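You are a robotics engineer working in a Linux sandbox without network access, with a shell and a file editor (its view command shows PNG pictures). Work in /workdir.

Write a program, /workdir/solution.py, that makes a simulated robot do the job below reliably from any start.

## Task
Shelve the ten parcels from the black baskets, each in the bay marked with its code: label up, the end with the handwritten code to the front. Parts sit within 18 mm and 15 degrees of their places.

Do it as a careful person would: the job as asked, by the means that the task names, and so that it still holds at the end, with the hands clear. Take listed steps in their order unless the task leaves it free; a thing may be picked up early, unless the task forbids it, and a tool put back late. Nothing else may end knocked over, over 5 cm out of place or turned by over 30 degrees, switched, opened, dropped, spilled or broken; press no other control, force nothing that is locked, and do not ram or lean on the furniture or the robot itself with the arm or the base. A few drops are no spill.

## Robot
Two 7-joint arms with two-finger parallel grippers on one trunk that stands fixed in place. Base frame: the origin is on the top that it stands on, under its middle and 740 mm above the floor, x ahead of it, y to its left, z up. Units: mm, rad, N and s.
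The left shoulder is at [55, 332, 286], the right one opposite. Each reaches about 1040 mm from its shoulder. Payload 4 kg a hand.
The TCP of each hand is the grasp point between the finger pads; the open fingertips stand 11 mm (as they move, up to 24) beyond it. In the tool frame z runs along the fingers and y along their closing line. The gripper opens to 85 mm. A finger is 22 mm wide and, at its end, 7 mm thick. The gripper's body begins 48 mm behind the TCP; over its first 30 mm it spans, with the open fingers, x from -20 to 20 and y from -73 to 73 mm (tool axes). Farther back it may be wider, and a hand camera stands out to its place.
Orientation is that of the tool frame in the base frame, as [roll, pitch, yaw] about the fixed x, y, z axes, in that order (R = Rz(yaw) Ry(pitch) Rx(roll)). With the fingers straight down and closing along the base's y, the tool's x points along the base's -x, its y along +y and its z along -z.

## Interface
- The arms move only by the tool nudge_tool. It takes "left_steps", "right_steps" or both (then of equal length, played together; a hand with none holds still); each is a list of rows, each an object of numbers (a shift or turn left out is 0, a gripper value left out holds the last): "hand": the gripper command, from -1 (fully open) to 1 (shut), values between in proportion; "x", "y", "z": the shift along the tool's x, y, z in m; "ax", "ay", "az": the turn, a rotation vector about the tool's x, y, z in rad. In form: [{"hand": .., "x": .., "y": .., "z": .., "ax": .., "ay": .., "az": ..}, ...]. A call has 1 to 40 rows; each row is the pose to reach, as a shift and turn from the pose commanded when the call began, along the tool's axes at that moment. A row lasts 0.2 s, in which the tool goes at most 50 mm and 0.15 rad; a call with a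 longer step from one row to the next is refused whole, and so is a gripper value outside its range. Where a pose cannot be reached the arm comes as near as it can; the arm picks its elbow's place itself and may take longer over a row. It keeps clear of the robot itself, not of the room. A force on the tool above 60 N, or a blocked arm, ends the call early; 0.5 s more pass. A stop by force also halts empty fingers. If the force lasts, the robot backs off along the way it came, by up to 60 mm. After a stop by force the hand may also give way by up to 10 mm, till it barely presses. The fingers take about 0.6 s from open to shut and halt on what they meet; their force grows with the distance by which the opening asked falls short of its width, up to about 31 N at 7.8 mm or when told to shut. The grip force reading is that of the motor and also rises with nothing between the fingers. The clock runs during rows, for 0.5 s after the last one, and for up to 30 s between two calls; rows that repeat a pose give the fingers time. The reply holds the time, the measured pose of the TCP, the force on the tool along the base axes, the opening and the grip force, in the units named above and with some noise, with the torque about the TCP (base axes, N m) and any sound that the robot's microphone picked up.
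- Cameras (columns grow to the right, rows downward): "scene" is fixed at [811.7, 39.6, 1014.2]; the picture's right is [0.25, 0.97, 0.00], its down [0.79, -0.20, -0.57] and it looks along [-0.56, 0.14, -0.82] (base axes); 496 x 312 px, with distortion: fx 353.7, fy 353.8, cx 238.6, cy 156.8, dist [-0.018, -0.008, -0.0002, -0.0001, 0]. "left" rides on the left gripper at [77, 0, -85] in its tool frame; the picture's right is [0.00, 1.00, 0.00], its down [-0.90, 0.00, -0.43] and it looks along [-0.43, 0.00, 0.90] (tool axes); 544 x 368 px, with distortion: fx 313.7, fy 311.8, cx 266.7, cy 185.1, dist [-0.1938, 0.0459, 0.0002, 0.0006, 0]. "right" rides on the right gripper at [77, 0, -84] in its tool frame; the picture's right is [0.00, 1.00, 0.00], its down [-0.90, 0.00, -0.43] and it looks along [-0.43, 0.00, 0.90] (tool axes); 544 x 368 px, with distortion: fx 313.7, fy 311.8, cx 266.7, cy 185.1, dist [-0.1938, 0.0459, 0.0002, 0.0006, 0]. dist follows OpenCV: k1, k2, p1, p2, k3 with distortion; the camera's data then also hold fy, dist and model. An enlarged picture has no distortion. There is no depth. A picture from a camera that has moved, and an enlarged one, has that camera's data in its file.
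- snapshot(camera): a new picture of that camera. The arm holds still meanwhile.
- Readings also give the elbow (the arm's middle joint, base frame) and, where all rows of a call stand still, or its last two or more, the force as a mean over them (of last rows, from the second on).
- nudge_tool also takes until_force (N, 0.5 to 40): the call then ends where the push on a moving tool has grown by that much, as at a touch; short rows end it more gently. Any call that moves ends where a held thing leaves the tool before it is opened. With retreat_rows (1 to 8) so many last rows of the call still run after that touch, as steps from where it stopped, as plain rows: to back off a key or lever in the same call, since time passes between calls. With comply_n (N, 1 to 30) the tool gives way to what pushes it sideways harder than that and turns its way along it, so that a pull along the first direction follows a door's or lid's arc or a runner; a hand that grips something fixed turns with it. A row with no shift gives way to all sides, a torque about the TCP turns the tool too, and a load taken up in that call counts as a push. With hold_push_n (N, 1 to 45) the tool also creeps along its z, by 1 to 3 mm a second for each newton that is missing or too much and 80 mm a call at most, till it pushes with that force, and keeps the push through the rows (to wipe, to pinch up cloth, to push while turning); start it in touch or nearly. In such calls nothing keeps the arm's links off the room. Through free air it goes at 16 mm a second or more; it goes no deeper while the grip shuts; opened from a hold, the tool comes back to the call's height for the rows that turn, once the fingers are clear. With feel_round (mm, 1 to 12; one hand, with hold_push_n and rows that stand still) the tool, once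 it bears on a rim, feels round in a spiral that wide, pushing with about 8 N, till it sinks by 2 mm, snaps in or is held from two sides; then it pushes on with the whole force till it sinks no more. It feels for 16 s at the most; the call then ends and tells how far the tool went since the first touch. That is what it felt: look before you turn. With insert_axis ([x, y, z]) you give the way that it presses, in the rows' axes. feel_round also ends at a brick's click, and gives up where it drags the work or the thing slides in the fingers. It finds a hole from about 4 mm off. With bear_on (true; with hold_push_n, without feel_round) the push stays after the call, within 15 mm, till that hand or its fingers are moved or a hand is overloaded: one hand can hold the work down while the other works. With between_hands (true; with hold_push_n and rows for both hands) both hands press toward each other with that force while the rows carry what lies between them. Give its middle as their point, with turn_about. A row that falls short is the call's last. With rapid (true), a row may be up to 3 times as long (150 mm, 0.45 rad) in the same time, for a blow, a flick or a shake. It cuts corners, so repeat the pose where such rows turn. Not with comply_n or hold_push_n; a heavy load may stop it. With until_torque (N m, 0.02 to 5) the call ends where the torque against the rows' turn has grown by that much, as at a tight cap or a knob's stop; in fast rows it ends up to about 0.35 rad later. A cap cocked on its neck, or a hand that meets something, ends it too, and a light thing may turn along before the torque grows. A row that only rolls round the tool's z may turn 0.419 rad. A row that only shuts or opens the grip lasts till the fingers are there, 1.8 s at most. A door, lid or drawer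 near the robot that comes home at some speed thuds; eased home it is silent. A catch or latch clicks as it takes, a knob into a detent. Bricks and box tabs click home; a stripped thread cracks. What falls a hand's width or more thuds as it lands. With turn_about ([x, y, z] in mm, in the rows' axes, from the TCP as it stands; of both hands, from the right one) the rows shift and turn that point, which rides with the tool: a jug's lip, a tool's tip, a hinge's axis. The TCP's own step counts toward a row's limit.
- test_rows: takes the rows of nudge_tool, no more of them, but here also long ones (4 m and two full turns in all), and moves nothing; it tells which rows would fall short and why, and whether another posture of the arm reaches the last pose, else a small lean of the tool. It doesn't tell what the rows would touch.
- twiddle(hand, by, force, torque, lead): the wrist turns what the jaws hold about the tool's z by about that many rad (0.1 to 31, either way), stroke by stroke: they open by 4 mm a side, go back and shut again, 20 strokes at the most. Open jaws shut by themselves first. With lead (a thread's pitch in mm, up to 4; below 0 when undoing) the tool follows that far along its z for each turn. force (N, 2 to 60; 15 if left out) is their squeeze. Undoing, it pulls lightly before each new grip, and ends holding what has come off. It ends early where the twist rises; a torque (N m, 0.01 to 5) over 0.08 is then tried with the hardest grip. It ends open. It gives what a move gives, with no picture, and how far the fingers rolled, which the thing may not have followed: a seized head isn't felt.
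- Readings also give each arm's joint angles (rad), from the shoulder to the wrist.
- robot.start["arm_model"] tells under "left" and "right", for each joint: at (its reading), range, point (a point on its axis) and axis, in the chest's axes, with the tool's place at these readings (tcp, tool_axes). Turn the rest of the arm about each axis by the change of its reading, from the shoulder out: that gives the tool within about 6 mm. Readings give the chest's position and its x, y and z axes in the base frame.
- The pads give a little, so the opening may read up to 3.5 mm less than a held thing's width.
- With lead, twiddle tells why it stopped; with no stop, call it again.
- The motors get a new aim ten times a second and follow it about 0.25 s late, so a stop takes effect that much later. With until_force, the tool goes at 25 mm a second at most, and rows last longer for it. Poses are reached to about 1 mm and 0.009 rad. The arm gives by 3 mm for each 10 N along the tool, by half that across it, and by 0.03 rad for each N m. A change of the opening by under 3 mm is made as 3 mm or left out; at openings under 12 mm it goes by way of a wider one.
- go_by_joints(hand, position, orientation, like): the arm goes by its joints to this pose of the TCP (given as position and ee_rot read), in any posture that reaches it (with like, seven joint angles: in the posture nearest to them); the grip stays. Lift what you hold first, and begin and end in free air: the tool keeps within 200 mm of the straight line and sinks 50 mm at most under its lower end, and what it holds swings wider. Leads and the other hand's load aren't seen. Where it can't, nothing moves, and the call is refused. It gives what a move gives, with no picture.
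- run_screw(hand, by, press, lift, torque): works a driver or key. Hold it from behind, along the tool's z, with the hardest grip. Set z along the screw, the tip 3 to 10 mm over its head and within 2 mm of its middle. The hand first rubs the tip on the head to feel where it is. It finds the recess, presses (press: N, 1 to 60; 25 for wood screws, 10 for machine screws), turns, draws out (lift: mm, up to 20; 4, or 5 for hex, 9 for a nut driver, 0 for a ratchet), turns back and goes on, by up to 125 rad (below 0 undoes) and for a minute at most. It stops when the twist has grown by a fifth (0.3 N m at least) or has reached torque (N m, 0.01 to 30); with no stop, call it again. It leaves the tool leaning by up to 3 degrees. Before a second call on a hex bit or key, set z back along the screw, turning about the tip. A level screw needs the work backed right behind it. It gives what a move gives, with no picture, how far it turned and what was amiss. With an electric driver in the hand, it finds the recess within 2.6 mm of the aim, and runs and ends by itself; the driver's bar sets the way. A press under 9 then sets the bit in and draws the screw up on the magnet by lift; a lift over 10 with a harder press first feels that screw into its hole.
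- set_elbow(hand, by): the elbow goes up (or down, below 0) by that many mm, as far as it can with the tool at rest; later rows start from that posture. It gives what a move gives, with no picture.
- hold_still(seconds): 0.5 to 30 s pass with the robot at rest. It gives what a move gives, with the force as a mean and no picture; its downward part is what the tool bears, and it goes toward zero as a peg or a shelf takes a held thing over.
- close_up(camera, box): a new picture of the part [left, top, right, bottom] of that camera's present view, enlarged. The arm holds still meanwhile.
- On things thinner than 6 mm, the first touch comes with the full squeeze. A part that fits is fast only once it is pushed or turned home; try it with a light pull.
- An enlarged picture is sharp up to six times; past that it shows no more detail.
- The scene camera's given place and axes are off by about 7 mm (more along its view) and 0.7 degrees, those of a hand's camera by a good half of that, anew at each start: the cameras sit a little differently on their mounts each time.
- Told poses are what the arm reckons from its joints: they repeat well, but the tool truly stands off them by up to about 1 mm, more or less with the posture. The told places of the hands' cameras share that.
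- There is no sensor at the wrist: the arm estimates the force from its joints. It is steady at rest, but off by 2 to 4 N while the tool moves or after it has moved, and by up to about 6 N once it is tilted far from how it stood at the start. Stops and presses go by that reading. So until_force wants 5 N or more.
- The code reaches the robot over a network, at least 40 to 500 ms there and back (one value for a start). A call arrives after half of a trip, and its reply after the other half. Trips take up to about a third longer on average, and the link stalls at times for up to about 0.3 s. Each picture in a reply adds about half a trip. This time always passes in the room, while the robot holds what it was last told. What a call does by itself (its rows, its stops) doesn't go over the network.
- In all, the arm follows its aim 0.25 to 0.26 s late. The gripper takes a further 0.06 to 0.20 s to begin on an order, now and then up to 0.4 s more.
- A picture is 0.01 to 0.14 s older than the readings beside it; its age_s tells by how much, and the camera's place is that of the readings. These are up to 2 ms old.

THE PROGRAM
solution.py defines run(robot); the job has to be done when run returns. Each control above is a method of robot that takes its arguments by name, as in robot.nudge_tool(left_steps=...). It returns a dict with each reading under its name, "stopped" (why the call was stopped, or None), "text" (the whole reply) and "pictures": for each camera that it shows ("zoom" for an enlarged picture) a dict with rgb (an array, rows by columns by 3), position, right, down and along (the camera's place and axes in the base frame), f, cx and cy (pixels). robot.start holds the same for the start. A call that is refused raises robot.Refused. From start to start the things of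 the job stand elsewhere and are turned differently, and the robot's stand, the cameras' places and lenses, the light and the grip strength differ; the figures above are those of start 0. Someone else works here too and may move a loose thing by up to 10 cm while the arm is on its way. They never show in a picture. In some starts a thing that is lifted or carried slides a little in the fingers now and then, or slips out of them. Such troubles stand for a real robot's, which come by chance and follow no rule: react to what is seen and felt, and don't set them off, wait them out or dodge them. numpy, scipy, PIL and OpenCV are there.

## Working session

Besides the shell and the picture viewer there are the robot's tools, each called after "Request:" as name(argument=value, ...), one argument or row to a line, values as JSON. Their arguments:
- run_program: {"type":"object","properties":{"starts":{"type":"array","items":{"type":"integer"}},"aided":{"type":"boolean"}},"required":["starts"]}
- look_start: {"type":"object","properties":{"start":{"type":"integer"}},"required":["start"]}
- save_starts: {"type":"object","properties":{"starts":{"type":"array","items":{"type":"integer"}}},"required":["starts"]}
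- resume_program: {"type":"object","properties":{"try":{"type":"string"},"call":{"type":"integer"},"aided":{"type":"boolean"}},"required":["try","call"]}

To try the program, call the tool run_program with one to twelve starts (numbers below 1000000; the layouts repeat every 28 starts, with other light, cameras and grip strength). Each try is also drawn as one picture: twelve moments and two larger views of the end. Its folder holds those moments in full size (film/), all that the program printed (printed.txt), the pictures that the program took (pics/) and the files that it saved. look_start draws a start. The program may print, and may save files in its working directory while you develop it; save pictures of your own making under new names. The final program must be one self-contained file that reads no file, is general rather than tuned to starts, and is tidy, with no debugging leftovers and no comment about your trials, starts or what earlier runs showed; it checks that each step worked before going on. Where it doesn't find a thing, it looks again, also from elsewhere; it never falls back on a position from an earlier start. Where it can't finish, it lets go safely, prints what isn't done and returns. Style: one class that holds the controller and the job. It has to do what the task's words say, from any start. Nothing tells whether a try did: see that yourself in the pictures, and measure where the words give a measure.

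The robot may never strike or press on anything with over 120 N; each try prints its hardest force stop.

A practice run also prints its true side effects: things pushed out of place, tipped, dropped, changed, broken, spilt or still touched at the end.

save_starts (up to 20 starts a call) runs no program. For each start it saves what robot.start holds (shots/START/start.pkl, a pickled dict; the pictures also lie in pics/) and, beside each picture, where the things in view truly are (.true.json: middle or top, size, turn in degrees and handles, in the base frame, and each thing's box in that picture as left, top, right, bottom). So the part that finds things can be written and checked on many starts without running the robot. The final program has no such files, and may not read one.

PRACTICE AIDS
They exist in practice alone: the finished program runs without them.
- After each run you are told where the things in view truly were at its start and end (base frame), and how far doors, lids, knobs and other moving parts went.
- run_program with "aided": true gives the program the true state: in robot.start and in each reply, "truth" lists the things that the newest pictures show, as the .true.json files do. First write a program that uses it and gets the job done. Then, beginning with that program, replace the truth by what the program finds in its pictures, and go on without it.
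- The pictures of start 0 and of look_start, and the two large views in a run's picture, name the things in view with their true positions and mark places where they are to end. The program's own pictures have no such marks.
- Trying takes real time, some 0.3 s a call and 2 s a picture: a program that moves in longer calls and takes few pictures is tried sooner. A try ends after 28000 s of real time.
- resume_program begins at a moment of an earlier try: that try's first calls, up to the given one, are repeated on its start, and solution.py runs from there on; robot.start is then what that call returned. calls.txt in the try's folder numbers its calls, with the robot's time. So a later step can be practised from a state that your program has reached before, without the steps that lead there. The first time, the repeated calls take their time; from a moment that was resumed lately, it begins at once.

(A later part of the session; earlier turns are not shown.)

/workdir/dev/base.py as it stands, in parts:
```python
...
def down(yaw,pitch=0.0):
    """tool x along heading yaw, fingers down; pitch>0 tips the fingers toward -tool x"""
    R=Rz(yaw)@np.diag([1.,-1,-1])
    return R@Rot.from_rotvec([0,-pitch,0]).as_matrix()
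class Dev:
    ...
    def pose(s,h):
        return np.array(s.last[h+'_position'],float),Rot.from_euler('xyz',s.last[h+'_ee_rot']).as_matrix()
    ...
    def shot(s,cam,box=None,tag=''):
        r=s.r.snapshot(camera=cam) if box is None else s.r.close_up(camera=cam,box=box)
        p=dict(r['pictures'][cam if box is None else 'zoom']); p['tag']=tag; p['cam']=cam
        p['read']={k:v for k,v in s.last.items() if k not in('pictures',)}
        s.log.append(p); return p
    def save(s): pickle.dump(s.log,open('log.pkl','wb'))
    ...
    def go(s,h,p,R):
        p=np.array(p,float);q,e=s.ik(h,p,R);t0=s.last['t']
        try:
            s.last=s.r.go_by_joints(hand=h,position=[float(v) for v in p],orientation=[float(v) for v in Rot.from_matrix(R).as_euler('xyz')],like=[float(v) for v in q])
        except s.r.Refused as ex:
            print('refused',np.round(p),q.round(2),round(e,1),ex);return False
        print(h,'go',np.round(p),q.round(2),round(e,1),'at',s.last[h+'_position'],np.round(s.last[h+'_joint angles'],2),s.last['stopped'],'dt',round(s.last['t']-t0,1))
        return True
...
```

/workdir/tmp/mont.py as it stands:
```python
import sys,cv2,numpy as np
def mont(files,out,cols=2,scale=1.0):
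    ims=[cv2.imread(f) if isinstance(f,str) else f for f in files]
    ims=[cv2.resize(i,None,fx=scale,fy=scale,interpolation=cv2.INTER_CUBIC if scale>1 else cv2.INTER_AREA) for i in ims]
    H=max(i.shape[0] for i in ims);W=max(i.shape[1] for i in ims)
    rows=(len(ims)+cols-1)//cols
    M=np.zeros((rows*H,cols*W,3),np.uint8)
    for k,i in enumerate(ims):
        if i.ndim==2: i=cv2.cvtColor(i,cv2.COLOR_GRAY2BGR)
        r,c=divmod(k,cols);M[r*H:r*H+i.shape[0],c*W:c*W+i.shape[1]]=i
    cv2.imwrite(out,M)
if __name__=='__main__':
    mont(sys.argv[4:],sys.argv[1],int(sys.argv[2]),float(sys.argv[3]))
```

Request:
run_program(
  starts=[9,0],
  aided=true,
)

```text
start 9: the program ran to its end; ended at 110 s after 44 calls; force stops 0; side effects: none; picture: runs/006_start9/film.png
truly, at the start (base frame, mm): coded parcel middle [315.0, -768.0, 35.0], turned 100.0 degrees; coded parcel middle [305.0, -675.0, 28.0], turned -85.0 degrees; coded parcel middle [196.0, -741.0, 39.0], turned -169.0 degrees; coded parcel middle [90.0, -801.0, 32.0], turned -78.0 degrees; coded parcel middle [76.0, -709.0, 27.0], turned 96.0 degrees; coded parcel middle [365.0, -21.0, 37.0], turned 67.0 degrees; coded parcel middle [387.0, 80.0, 33.0], turned 98.0 degrees; coded parcel middle [266.0, -11.0, 30.0], turned -172.0 degrees; coded parcel middle [172.0, -66.0, 36.0], turned 108.0 degrees; coded parcel middle [158.0, 34.0, 26.0], turned -82.0 degrees; sorting basket middle [195.0, -739.0, 17.0], turned 98.0 degrees; sorting basket middle [281.0, 11.0, 17.0], turned 102.0 degrees
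truly, at the end (base frame, mm): coded parcel middle [315.0, -768.0, 35.0], turned 100.0 degrees; coded parcel middle [305.0, -675.0, 28.0], turned -85.0 degrees; coded parcel middle [196.0, -741.0, 39.0], turned -169.0 degrees; coded parcel middle [90.0, -801.0, 32.0], turned -78.0 degrees; coded parcel middle [76.0, -709.0, 27.0], turned 96.0 degrees; coded parcel middle [365.0, -21.0, 37.0], turned 67.0 degrees; coded parcel middle [387.0, 80.0, 33.0], turned 98.0 degrees; coded parcel middle [266.0, -11.0, 30.0], turned -172.0 degrees; coded parcel middle [172.0, -66.0, 36.0], turned 108.0 degrees; coded parcel middle [158.0, 34.0, 26.0], turned -82.0 degrees; sorting basket middle [281.0, 11.0, 17.0], turned 102.0 degrees
left go [200. 650. 380.] [-1.16  0.08  0.    1.54 -0.    1.52 -1.98] 0.0 at [199.8, 649.9, 380.4] [-1.04  0.08  0.13  1.54 -0.01  1.52 -1.96] None dt 13.4
right go [ 106. -792.  279.] [-1.49  0.58 -0.    1.17 -0.02  1.63  3.03] 7.4 at [106.8, -791.9, 278.4] [-1.51  0.58 -0.04  1.18  0.    1.63  3.04] None dt 15.0
right go [ 286. -792.  279.] [-1.18  0.7  -0.    0.96 -0.1   1.71  2.74] 0.0 at [285.4, -792.5, 278.5] [-1.19  0.7  -0.02  0.96 -0.08  1.71  2.73] None dt 2.6
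right go [ 196. -745.  279.] [-1.19  0.18 -0.    1.79  0.11  0.94 -0.43] 0.0 at [196.0, -745.4, 278.9] [-1.18  0.18  0.01  1.78  0.11  0.95 -0.43] None dt 10.0
right go [ 143. -739.  279.] [-1.56  0.28  0.    1.66 -0.27  1.21  1.65] 0.0 at [142.6, -739.1, 278.4] [-1.56  0.28  0.    1.66 -0.27  1.22  1.65] None dt 7.7
right go [ 461. -368.  342.] [-0.08  0.45 -0.    1.22  0.02  1.78  0.08] 0.0 at [461.6, -367.5, 342.0] [-0.08  0.44  0.    1.22  0.02  1.78  0.08] None dt 5.4
right go [ 452. -258.  252.] [ 0.13  0.63  0.    1.27 -0.06  1.74 -0.12] 0.0 at [452.1, -258.2, 252.2] [ 0.13  0.63 -0.    1.28 -0.06  1.73 -0.13] None dt 2.3
right go [ 452. -478.  252.] [-0.27  0.67 -0.    1.21  0.13  1.75  0.26] 0.0 at [451.4, -479.2, 252.2] [-0.27  0.66  0.    1.21  0.13  1.75  0.26] None dt 2.1
right go [ 281. -368.  381.] [-0.24 -0.36  0.    1.92 -0.05  1.39  0.25] 0.0 at [281.6, -367.5, 381.6] [-0.24 -0.36  0.    1.92 -0.05  1.4   0.24] None dt 4.3
right go [ 330. -486.  381.] [-0.68  0.08 -0.    1.56 -0.15  1.63  2.25] 0.0 at [330.0, -486.6, 381.9] [-0.68  0.08  0.01  1.55 -0.16  1.64  2.25] None dt 6.7
right go [ 330. -249.  381.] [ 0.48 -0.02 -0.    1.66  0.18  1.59 -2.05] 0.0 at [330.2, -249.3, 381.4] [ 0.05 -0.01 -0.42  1.65  0.17  1.59 -2.04] None dt 13.3
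right go [180. -50. 279.] [ 1.03 -0.13  0.    2.11 -0.16  0.95  0.62] 0.0 at [179.9, -50.4, 278.5] [ 0.96 -0.13 -0.06  2.1  -0.18  0.95  0.64] None dt 8.6
right go [360. -50. 279.] [ 0.59  0.17  0.    1.8  -0.24  1.04  1.09] 0.0 at [359.8, -50.7, 278.6] [ 0.59  0.18  0.    1.79 -0.24  1.05  1.08] None dt 2.2
right go [270.  -3. 279.] [ 1.09  0.38  0.    1.51  0.12  1.48 -2.68] 0.0 at [270.1, -3.0, 278.2] [ 1.1   0.38  0.02  1.51  0.1   1.47 -2.66] None dt 11.7
right go [216.   3. 279.] [ 1.33  0.13  0.    1.85  0.27  1.12 -1.45] 0.0 at [216.1, 3.3, 278.6] [ 1.25  0.13 -0.09  1.85  0.28  1.12 -1.46] None dt 4.5

start 0: the program ran to its end; ended at 111 s after 44 calls; force stops 0; side effects: none; picture: runs/006_start0/film.png
truly, at the start (base frame, mm): coded parcel middle [404.0, -163.0, 35.0], turned -101.0 degrees; coded parcel middle [407.0, -81.0, 28.0], turned -93.0 degrees; coded parcel middle [290.0, -130.0, 39.0], turned -177.0 degrees; coded parcel middle [193.0, -165.0, 32.0], turned 101.0 degrees; coded parcel middle [176.0, -82.0, 27.0], turned 88.0 degrees; coded parcel middle [362.0, 601.0, 37.0], turned -79.0 degrees; coded parcel middle [349.0, 693.0, 33.0], turned 95.0 degrees; coded parcel middle [240.0, 627.0, 30.0], turned 12.0 degrees; coded parcel middle [134.0, 566.0, 36.0], turned 102.0 degrees; coded parcel middle [119.0, 657.0, 26.0], turned -85.0 degrees; sorting basket middle [240.0, 629.0, 17.0], turned 99.0 degrees; sorting basket middle [290.0, -128.0, 17.0], turned 90.0 degrees
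truly, at the end (base frame, mm): coded parcel middle [404.0, -163.0, 35.0], turned -101.0 degrees; coded parcel middle [407.0, -81.0, 28.0], turned -93.0 degrees; coded parcel middle [290.0, -130.0, 39.0], turned -177.0 degrees; coded parcel middle [193.0, -165.0, 32.0], turned 101.0 degrees; coded parcel middle [176.0, -82.0, 27.0], turned 88.0 degrees; coded parcel middle [362.0, 601.0, 37.0], turned -79.0 degrees; coded parcel middle [349.0, 693.0, 33.0], turned 95.0 degrees; coded parcel middle [240.0, 627.0, 30.0], turned 12.0 degrees; coded parcel middle [134.0, 566.0, 36.0], turned 102.0 degrees; coded parcel middle [119.0, 657.0, 26.0], turned -85.0 degrees; sorting basket middle [290.0, -128.0, 17.0], turned 90.0 degrees; label feeder middle [194.0, -925.0, 38.0], turned 90.0 degrees
right go [ 200. -650.  380.] [-1.16  0.08  0.    1.54 -0.    1.52 -1.98] 0.0 at [199.8, -650.2, 380.1] [-1.07  0.08  0.11  1.54 -0.01  1.52 -1.96] None dt 13.5
left go [151. 575. 279.] [-1.08 -0.24 -0.    2.19  0.14  0.98 -0.55] 0.0 at [150.8, 575.0, 279.0] [-1.05 -0.24  0.02  2.19  0.15  0.98 -0.56] None dt 3.9
left go [331. 575. 279.] [-0.56  0.07  0.    1.91  0.25  1.03 -1.12] 0.0 at [331.2, 575.2, 278.8] [-0.54  0.08  0.02  1.91  0.24  1.04 -1.12] None dt 3.0
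left go [241. 742. 279.] [-1.22  0.53 -0.    1.26 -0.09  1.58  2.8 ] 0.0 at [241.0, 742.1, 278.0] [-1.24  0.54 -0.04  1.26 -0.07  1.58  2.78] None dt 12.6
left go [187. 629. 279.] [-1.41  0.04 -0.    1.95 -0.27  1.12  1.52] 0.0 at [187.7, 629.1, 278.7] [-1.31  0.03  0.1   1.96 -0.28  1.12  1.52] None dt 5.0
left go [461. 252. 342.] [ 0.15  0.46  0.    1.2  -0.05  1.78 -0.16] 0.0 at [461.1, 252.0, 341.5] [ 0.13  0.46 -0.03  1.2  -0.04  1.78 -0.17] None dt 6.3
left go [452. 362. 252.] [-0.06  0.62 -0.    1.29  0.03  1.73  0.06] 0.0 at [452.0, 362.6, 251.9] [-0.05  0.62  0.01  1.29  0.03  1.73  0.06] None dt 2.1
left go [452. 142. 252.] [ 0.33  0.69  0.    1.15 -0.16  1.77 -0.33] 0.0 at [451.9, 141.7, 251.9] [ 0.32  0.7  -0.02  1.15 -0.15  1.77 -0.33] None dt 2.6
left go [281. 252. 381.] [ 0.45 -0.33 -0.    1.9   0.09  1.39 -0.45] 0.0 at [281.0, 252.2, 381.5] [ 0.45 -0.33  0.    1.9   0.08  1.4  -0.45] None dt 4.2
left go [330. 134. 381.] [ 0.76  0.14  0.    1.49  0.15  1.65 -2.33] 0.0 at [329.6, 134.0, 381.4] [ 0.74  0.14 -0.01  1.49  0.14  1.65 -2.33] None dt 6.7
left go [330. 371. 381.] [-0.37 -0.06  0.    1.7  -0.19  1.58  1.94] 0.0 at [330.5, 371.2, 381.0] [-0.23 -0.06  0.13  1.7  -0.18  1.57  1.94] None dt 13.6
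left go [ 204. -178.  279.] [ 1.33  0.75  0.    0.86  0.06  1.77 -2.89] 0.0 at [204.0, -177.9, 279.0] [ 1.34  0.75  0.04  0.86  0.04  1.77 -2.87] None dt 15.2
left go [ 384. -178.  279.] [ 1.06  1.05  0.    0.25  0.14  2.02 -2.58] 14.9 at [384.2, -177.1, 278.3] [ 1.07  1.05  0.09  0.25  0.05  2.06 -2.57] None dt 2.8
left go [294. -11. 279.] [ 0.84  0.15  0.    1.82 -0.2   0.99  0.82] 0.0 at [294.2, -10.4, 278.6] [ 0.8   0.16 -0.05  1.82 -0.19  0.99  0.81] None dt 11.0
left go [ 240. -124.  279.] [ 1.34  0.41 -0.    1.47  0.26  1.22 -1.43] 0.0 at [240.3, -124.3, 278.3] [ 1.34  0.41  0.    1.46  0.26  1.23 -1.43] None dt 7.7
```

```bash
cd /workdir; cat > tmp/v.py <<'E'
import sys,pickle;sys.path.insert(0,'tmp')
from mont import mont
L=pickle.load(open(sys.argv[1]+'/log.pkl','rb'))
sel=[p['rgb'][:,:,::-1].copy() for p in L if p['tag'] in sys.argv[2].split(',')]
if len(sys.argv)>5: sel=eval('sel['+sys.argv[5]+']')
mont(sel,'tmp/m.png',int(sys.argv[3]),float(sys.argv[4]))
E
python3 tmp/v.py runs/006_start0 rack,rackz 3 1
```

```text
(no output)
```

View /workdir/tmp/m.png

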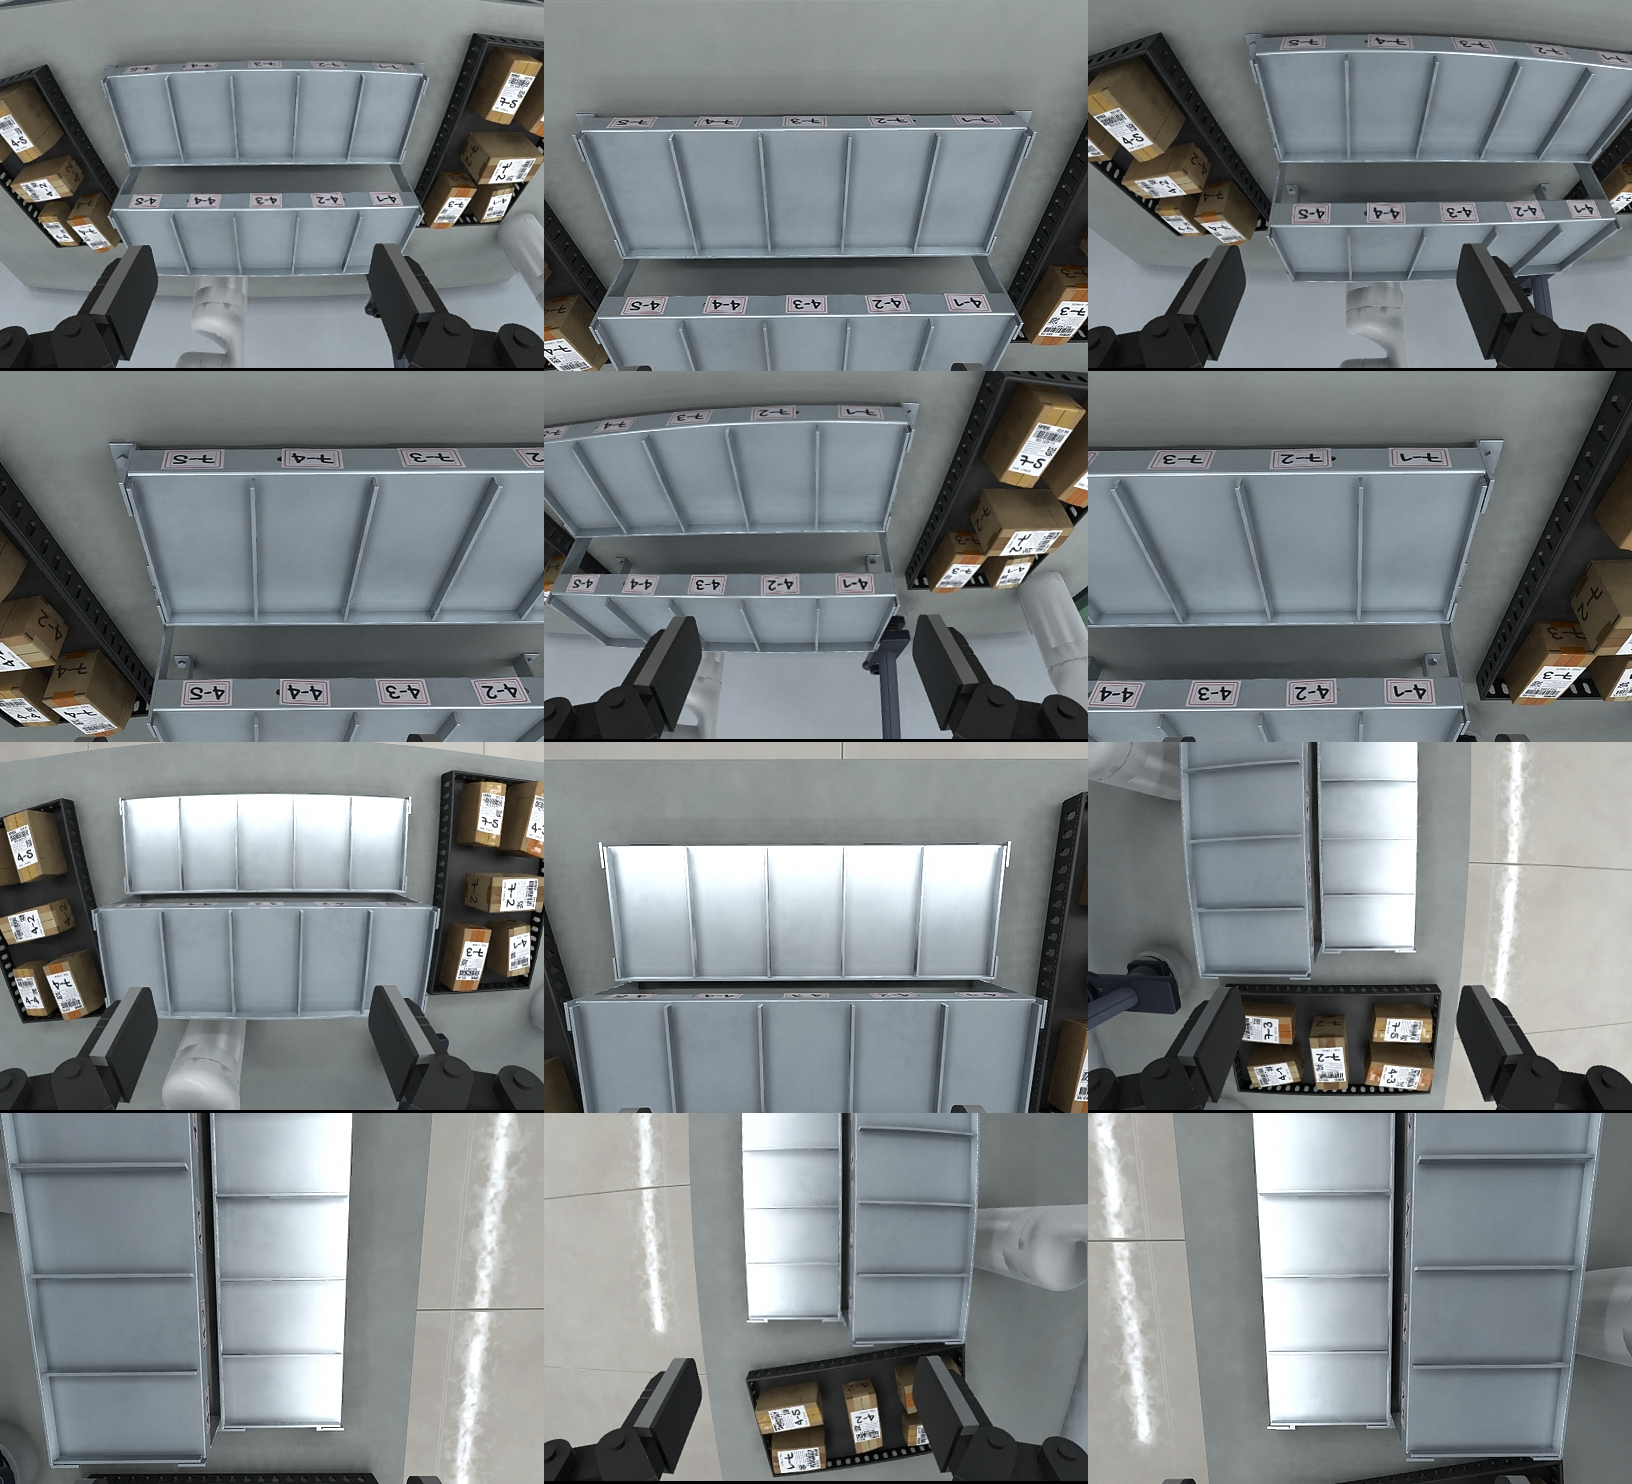

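```bash
cd /workdir; python3 tmp/v.py runs/006_start9 basket,basketz 3 1 :9
```

```text
(no output)
```

View /workdir/tmp/m.png

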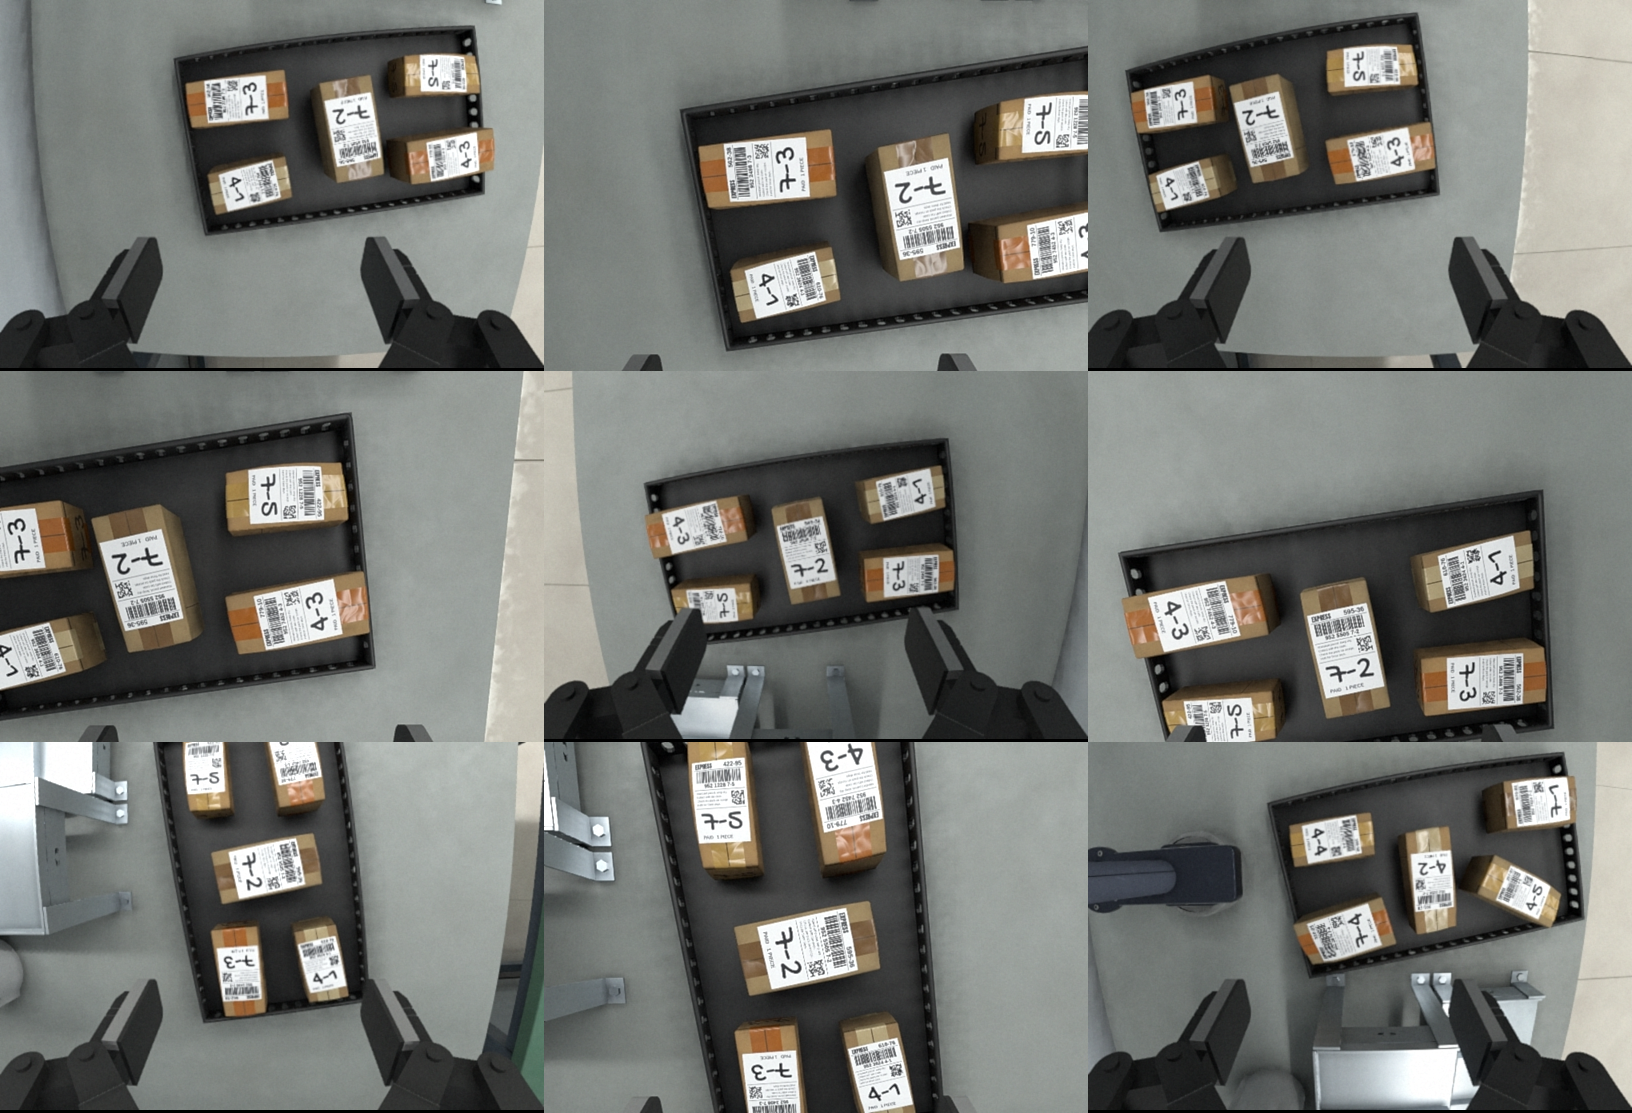

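```bash
cd /workdir; cat >> dev/base.py <<'E'
    def glide(s,h,p,R,hand=None,step=45,**kw):
        """straight line kept away from the arm's foot; yaw turned the way joint 7 allows"""
        p0,R0=s.pose(h);p=np.array(p,float)
        m=s.r.start['arm_model'][h];b=np.array(m['point'][0][:2])
        def split(p,R):
            az=np.arctan2(*(p[:2]-b)[::-1]);y=np.arctan2(-R[0,1],R[1,1])+np.pi
            rel=(y-az+np.pi)%(2*np.pi)-np.pi
            return az+rel,Rot.from_matrix(down(y).T@R).as_rotvec()
        y0,w0=split(p0,R0);y1,w1=split(p,R)
        n=int(max(np.linalg.norm(p-p0)/step*1.1,(abs(y1-y0)+np.linalg.norm(w1-w0))/0.135))+1
        P=[]
        for i in list(range(1,n+1))+[n]:
            t=i/n;q=p0+(p-p0)*t;r=np.linalg.norm(q[:2]-b);rm=min(190,np.linalg.norm(p[:2]-b),np.linalg.norm(p0[:2]-b))
            if r<rm:q[:2]=b+(q[:2]-b)*rm/r
            P.append((q,down(y0+(y1-y0)*t)@Rot.from_rotvec(w0+(w1-w0)*t).as_matrix()))
        t0=s.last['t']
        while P:
            p0,R0=s.pose(h);k=20 if abs(y1-y0)>2.6 else 40
            rows=[]
            for q,Q in P[:k]:
                v=np.r_[R0.T@(q-p0)/1000,Rot.from_matrix(R0.T@Q).as_rotvec()]
                rows.append(dict(zip(('x','y','z','ax','ay','az'),map(float,v))))
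                if hand is not None: rows[-1]['hand']=hand
            P=P[k:]
            try: s.last=s.r.nudge_tool(**{h+'_steps':rows},**kw)
            except s.r.Refused as ex: print('refused',ex);break
            if s.last['stopped']:break
        pp,RR=s.pose(h);e=np.linalg.norm(pp-p);ea=Rot.from_matrix(RR.T@R).magnitude()
        print(h,'glide',np.round(p),'err',round(e,1),round(ea,3),np.round(s.last[h+'_joint angles'],2),s.last['stopped'],'dt',round(s.last['t']-t0,1))
        return e<4 and ea<0.03
    def see(s,h,c,yaw,pitch):
        R=down(yaw,pitch);p=np.array(c)-R@[77,0,-85]
        return s.glide(h,p,R) or s.go(h,p,R)
    def zoom(s,h,X,half,tag):
        p=s.log[-1];A=np.array([p['right'],p['down'],p['along']]).T;x=(np.array(X)-p['position'])@A
        u=p['cx']+p['f']*x[0]/x[2];v=p['cy']+p['f']*x[1]/x[2];w=half*p['f']/x[2];hh=w*368/544
        return s.shot(h,[int(max(0,u-w)),int(max(0,v-hh)),int(min(544,u+w)),int(min(368,v+hh))],tag)
E
cat > dev/e3.py <<'E'
def run(robot):
    d=Dev(robot)
    T=robot.start['truth'];d.log.append({'tag':'truth','T':T})
    TP=[t for t in T if 'parcel' in t['name']]
    P=np.array([t['centre'] for t in TP])
    mid=P.mean(0); h='left' if mid[1]>0 else 'right'; o='right' if h=='left' else 'left'; sg=1 if h=='left' else -1
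    d.glide(o,[150,-sg*680,380],down(np.pi))
    d.shot('scene',tag='scene')
    A=P[P[:,1]>mid[1]].mean(0);B=P[P[:,1]<mid[1]].mean(0)
    if sg<0:A,B=B,A
    def basket(c,out):
        if d.see(h,[c[0],c[1]-out*20,430],out*np.pi/2,-0.25): d.shot(h,tag='over')
        for t in TP:
            x,y,_=t['centre']
            if abs(y-c[1])>200: continue
            yaw=out*np.pi/2 if abs(x-c[0])>60 else 0
            if d.see(h,[x,y,290],yaw,-0.2): d.shot(h,tag='top');d.zoom(h,[x,y,58],105,'topz')
    basket(A,sg)
    y=(A[1]+B[1])/2
    for c,yaw,pit in [([580,y,380],0,0.4),([600,y+100,250],0,0.7),([600,y-100,250],0,0.7)]:
        if d.see(h,c,yaw,pit):
            d.shot(h,tag='rack')
            if c[2]<300: d.zoom(h,[420,c[1],30],140,'rackz');d.zoom(h,[281,c[1],125],140,'rackz')
    d.see(h,[450,y,400],0,0)
    basket(B,-sg)
    d.save()
E
cat dev/base.py dev/e3.py > solution.py
```

```text
(no output)
```

Request:
run_program(
  starts=[3,6],
  aided=true,
)

```text
start 3: the program ran to its end; ended at 65 s after 49 calls; force stops 0; side effects: none; picture: runs/007_start3/film.png
truly, at the start (base frame, mm): coded parcel middle [364.0, -651.0, 35.0], turned -69.0 degrees; coded parcel middle [369.0, -568.0, 28.0], turned -87.0 degrees; coded parcel middle [257.0, -630.0, 39.0], turned -171.0 degrees; coded parcel middle [150.0, -686.0, 32.0], turned -80.0 degrees; coded parcel middle [139.0, -594.0, 27.0], turned 94.0 degrees; coded parcel middle [387.0, 48.0, 37.0], turned -103.0 degrees; coded parcel middle [413.0, 137.0, 33.0], turned 71.0 degrees; coded parcel middle [309.0, 106.0, 30.0], turned 165.0 degrees; coded parcel middle [165.0, 108.0, 36.0], turned 78.0 degrees; coded parcel middle [165.0, 204.0, 26.0], turned -22.0 degrees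; sorting basket middle [257.0, -628.0, 17.0], turned 96.0 degrees; sorting basket middle [287.0, 123.0, 17.0], turned 75.0 degrees
truly, at the end (base frame, mm): coded parcel middle [364.0, -651.0, 35.0], turned -69.0 degrees; coded parcel middle [369.0, -568.0, 28.0], turned -87.0 degrees; coded parcel middle [257.0, -630.0, 39.0], turned -171.0 degrees; coded parcel middle [150.0, -686.0, 32.0], turned -80.0 degrees; coded parcel middle [139.0, -594.0, 27.0], turned 94.0 degrees; coded parcel middle [387.0, 48.0, 37.0], turned -103.0 degrees; coded parcel middle [413.0, 137.0, 33.0], turned 71.0 degrees; coded parcel middle [309.0, 106.0, 30.0], turned 165.0 degrees; coded parcel middle [165.0, 108.0, 36.0], turned 78.0 degrees; coded parcel middle [165.0, 204.0, 26.0], turned -22.0 degrees; sorting basket middle [287.0, 123.0, 17.0], turned 75.0 degrees
left glide [150. 680. 380.] err 1.0 0.007 [-0.35  0.18  1.2   1.53 -0.17  1.55 -1.59] None dt 11.7
right glide [ 256. -552.  329.] err 0.4 0.003 [-0.63 -0.15  0.01  1.95  0.22  1.19 -0.99] None dt 4.2
right glide [ 364. -592.  191.] err 0.8 0.002 [-0.58  0.29  0.    1.96  0.23  0.8  -1.13] None dt 2.2
right glide [ 369. -509.  191.] err 1.1 0.002 [-0.39  0.22 -0.03  2.05  0.26  0.82 -1.38] None dt 2.3
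right glide [ 198. -630.  191.] err 1.4 0.005 [-1.96  0.25 -0.75  2.1  -0.03  0.79  1.25] None dt 4.5
right glide [ 150. -627.  191.] err 0.5 0.006 [-1.64  0.07 -0.44  2.24  0.16  0.66 -0.49] None dt 4.0
right glide [ 139. -535.  191.] err 1.3 0.005 [-1.69 -0.2  -0.49  2.45 -0.03  0.67 -0.36] None dt 2.4
right glide [ 476. -253.  332.] err 1.2 0.008 [-0.28  0.75 -1.    1.04  0.4   1.96 -0.59] None dt 5.2
right glide [ 486. -153.  235.] err 0.6 0.009 [ 0.05  1.03 -0.7   0.8   0.21  2.05 -0.6 ] None dt 2.3
right glide [ 486. -353.  235.] err 1.5 0.003 [-0.29  0.96 -0.66  0.95  0.36  2.05 -0.28] None dt 3.2
right glide [ 373. -253.  315.] err 0.7 0.003 [-0.56  0.1  -0.88  1.77  0.08  1.31 -0.33] None dt 3.3
right glide [288.  47. 329.] err 1.5 0.006 [ 0.04  0.41 -1.26  1.6   0.33  1.18  0.25] None dt 3.7
right glide [387. -11. 191.] err 1.2 0.007 [-0.03  0.63 -1.08  1.78  0.55  0.92  0.35] None dt 2.5
right glide [413.  78. 191.] err 0.9 0.008 [ 0.24  0.76 -0.97  1.49  0.58  1.05  0.3 ] None dt 2.2
right glide [250. 106. 191.] err 0.8 0.007 [ 1.    0.5  -0.42  1.66  0.47  1.02 -1.62] None dt 4.1
right glide [165.  49. 191.] err 1.5 0.007 [ 0.43  0.42 -1.07  2.02  0.48  0.76 -0.18] None dt 4.1
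right glide [165. 145. 191.] err 1.3 0.004 [ 0.73  0.59 -0.91  1.73  0.58  0.89 -0.27] None dt 2.3

start 6: the program ran to its end; ended at 74 s after 49 calls; force stops 0; side effects: none; picture: runs/007_start6/film.png
truly, at the start (base frame, mm): coded parcel middle [364.0, -155.0, 35.0], turned 96.0 degrees; coded parcel middle [360.0, -62.0, 28.0], turned -89.0 degrees; coded parcel middle [247.0, -121.0, 39.0], turned -173.0 degrees; coded parcel middle [138.0, -175.0, 32.0], turned -82.0 degrees; coded parcel middle [130.0, -82.0, 27.0], turned 92.0 degrees; coded parcel middle [294.0, 547.0, 37.0], turned -108.0 degrees; coded parcel middle [346.0, 626.0, 33.0], turned 164.0 degrees; coded parcel middle [201.0, 629.0, 30.0], turned -17.0 degrees; coded parcel middle [100.0, 635.0, 36.0], turned -98.0 degrees; coded parcel middle [109.0, 714.0, 26.0], turned -114.0 degrees; sorting basket middle [247.0, -119.0, 17.0], turned 94.0 degrees; sorting basket middle [201.0, 631.0, 17.0], turned 70.0 degrees
truly, at the end (base frame, mm): coded parcel middle [364.0, -155.0, 35.0], turned 96.0 degrees; coded parcel middle [360.0, -62.0, 28.0], turned -89.0 degrees; coded parcel middle [247.0, -121.0, 39.0], turned -173.0 degrees; coded parcel middle [138.0, -175.0, 32.0], turned -82.0 degrees; coded parcel middle [130.0, -82.0, 27.0], turned 92.0 degrees; coded parcel middle [294.0, 547.0, 37.0], turned -108.0 degrees; coded parcel middle [346.0, 626.0, 33.0], turned 164.0 degrees; coded parcel middle [201.0, 629.0, 30.0], turned -17.0 degrees; coded parcel middle [100.0, 635.0, 36.0], turned -98.0 degrees; coded parcel middle [109.0, 714.0, 26.0], turned -114.0 degrees; sorting basket middle [247.0, -119.0, 17.0], turned 94.0 degrees; label feeder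 middle [194.0, -925.0, 38.0], turned 90.0 degrees
right glide [ 150. -680.  380.] err 0.3 0.002 [-0.53  0.13  0.93  1.53 -0.11  1.53 -1.68] None dt 12.1
left glide [210. 557. 329.] err 0.1 0.004 [-0.04 -0.3   0.54  2.02  0.37  1.25 -1.1 ] None dt 4.5
left glide [294. 488. 191.] err 0.9 0.008 [ 0.02  0.04  0.44  2.27  0.25  0.77 -1.33] None dt 2.7
left glide [346. 567. 191.] err 1.3 0.006 [-0.16  0.23  0.49  2.05  0.07  0.76 -1.  ] None dt 2.9
left glide [142. 629. 191.] err 0.6 0.006 [-1.53  0.15 -0.03  2.14 -0.26  0.85  1.68] None dt 5.2
left glide [100. 576. 191.] err 0.3 0.003 [-1.47 -0.11 -0.09  2.41  0.05  0.64 -0.23] None dt 4.6
left glide [109. 655. 191.] err 0.7 0.009 [-1.45  0.09 -0.07  2.21  0.08  0.65 -0.26] None dt 2.7
left glide [476. 256. 332.] err 2.6 0.007 [-0.21  0.68 -0.77  1.06  0.28  1.92 -0.47] None dt 5.8
left glide [486. 356. 235.] err 0.9 0.009 [-0.29  0.96 -0.65  0.95  0.36  2.05 -0.26] None dt 2.5
left glide [486. 156. 235.] err 0.5 0.004 [ 0.06  1.03 -0.66  0.8   0.18  2.05 -0.59] None dt 3.9
left glide [373. 256. 315.] err 1.0 0.002 [-0.5   0.08 -0.78  1.77  0.06  1.31 -0.29] None dt 4.2
left glide [248. -45. 329.] err 0.9 0.002 [ 0.08  0.3  -1.2   1.67  0.22  1.13  0.27] None dt 3.9
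left glide [364. -96. 191.] err 0.5 0.003 [ 0.33  0.69 -0.92  1.57  0.53  0.98  0.22] None dt 2.7
left glide [360.  -3. 191.] err 0.6 0.007 [ 0.06  0.57 -1.    1.81  0.47  0.87  0.35] None dt 3.0
left glide [ 188. -121.  191.] err 1.6 0.006 [ 1.15  0.51 -0.41  1.64  0.46  1.07 -1.74] None dt 4.7
left glide [ 138. -116.  191.] err 0.6 0.008 [ 0.71  0.51 -0.94  1.86  0.55  0.82 -0.32] None dt 4.7
left glide [130. -23. 191.] err 0.5 0.006 [ 0.44  0.33 -1.1   2.11  0.43  0.72 -0.22] None dt 2.8
```

```bash
cd /workdir; python3 tmp/v.py runs/007_start6 over,top,topz,rack,rackz 3 1 '0:3]+sel[11:15]+sel[18:23'
```

```text
(no output)
```

View /workdir/tmp/m.png

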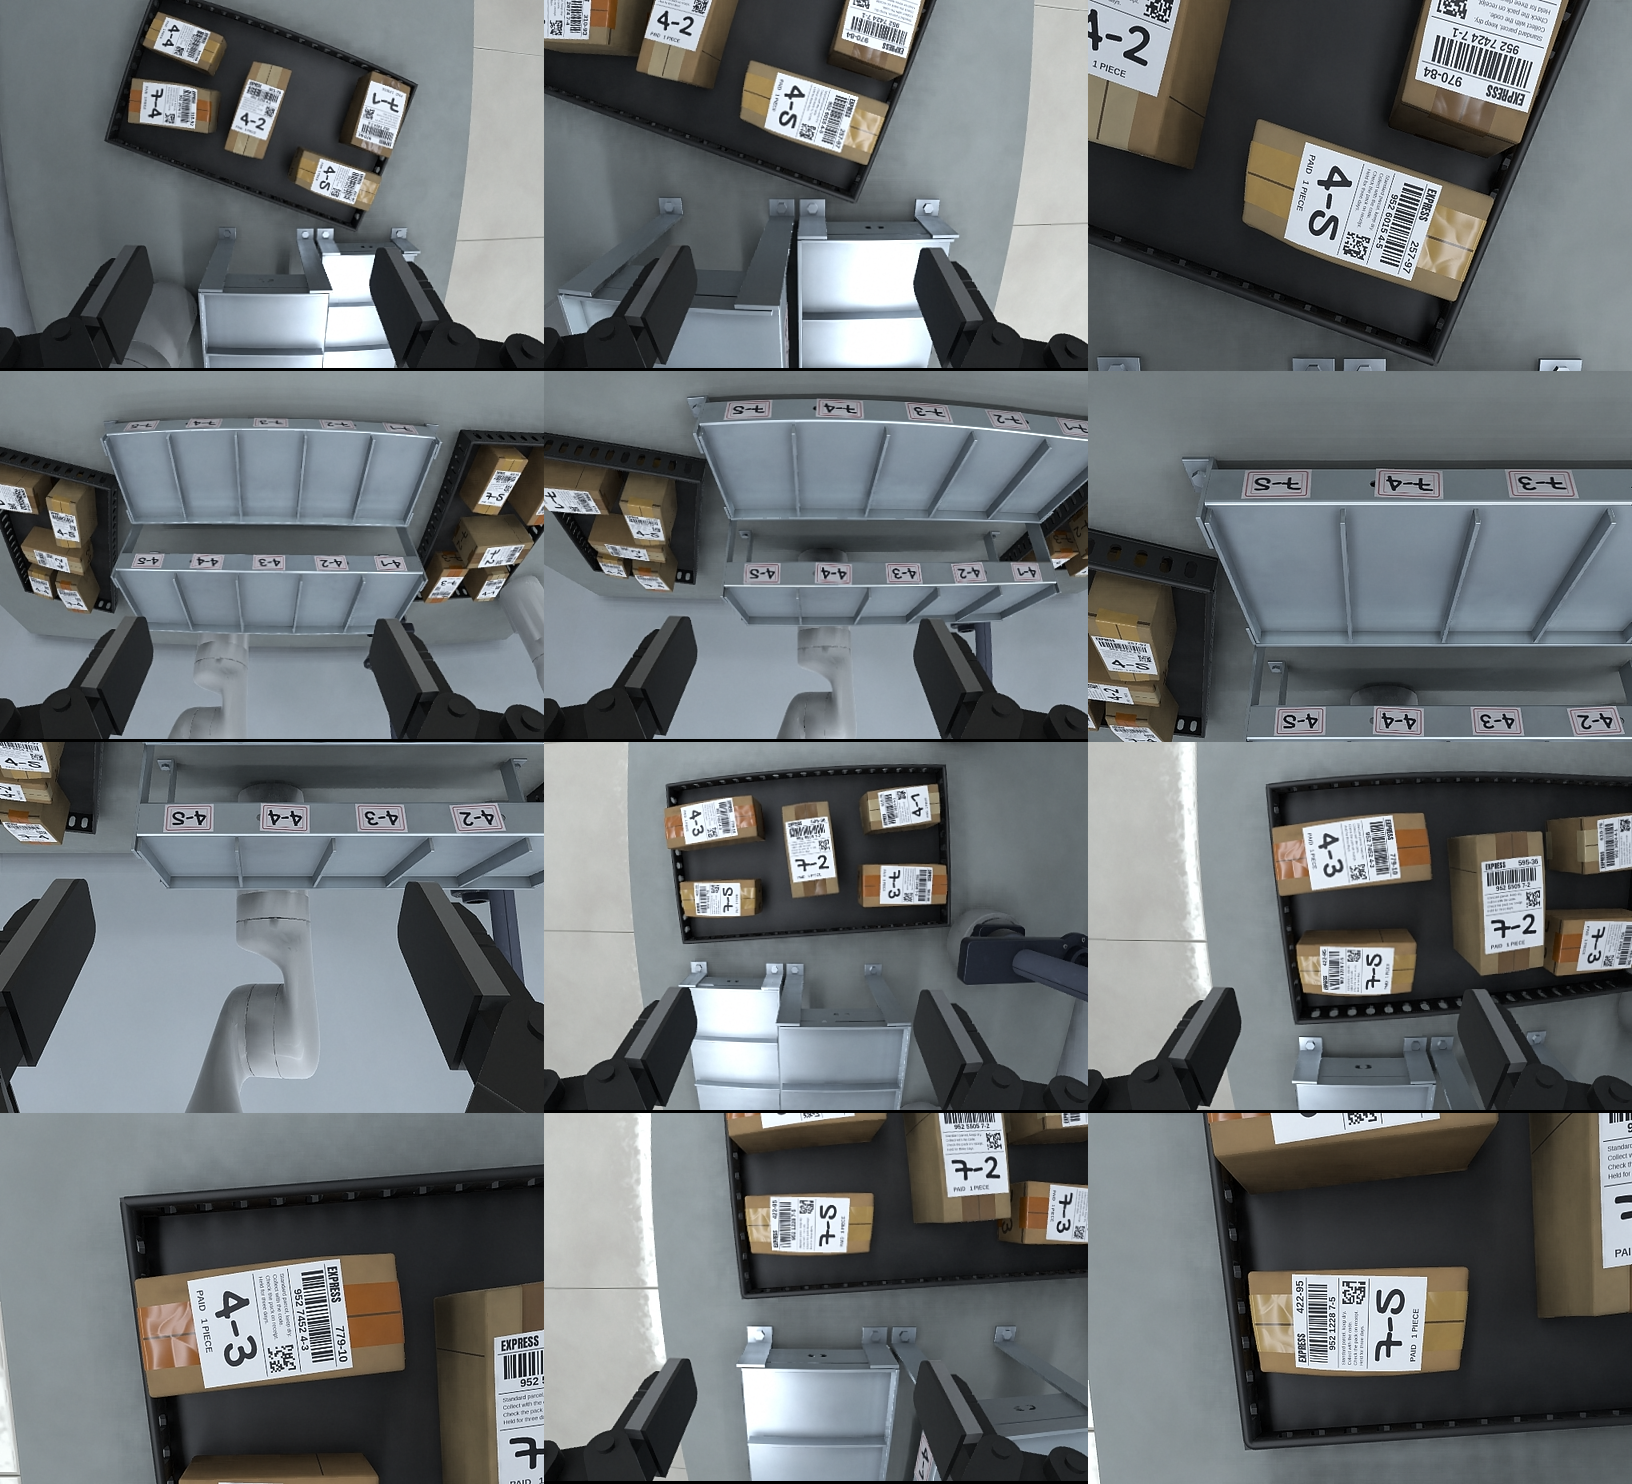

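```bash
cd /workdir; (echo "print=lambda *a,**k:None"; cat dev/base.py dev/e3.py) > solution.py
```

```text
(no output)
```

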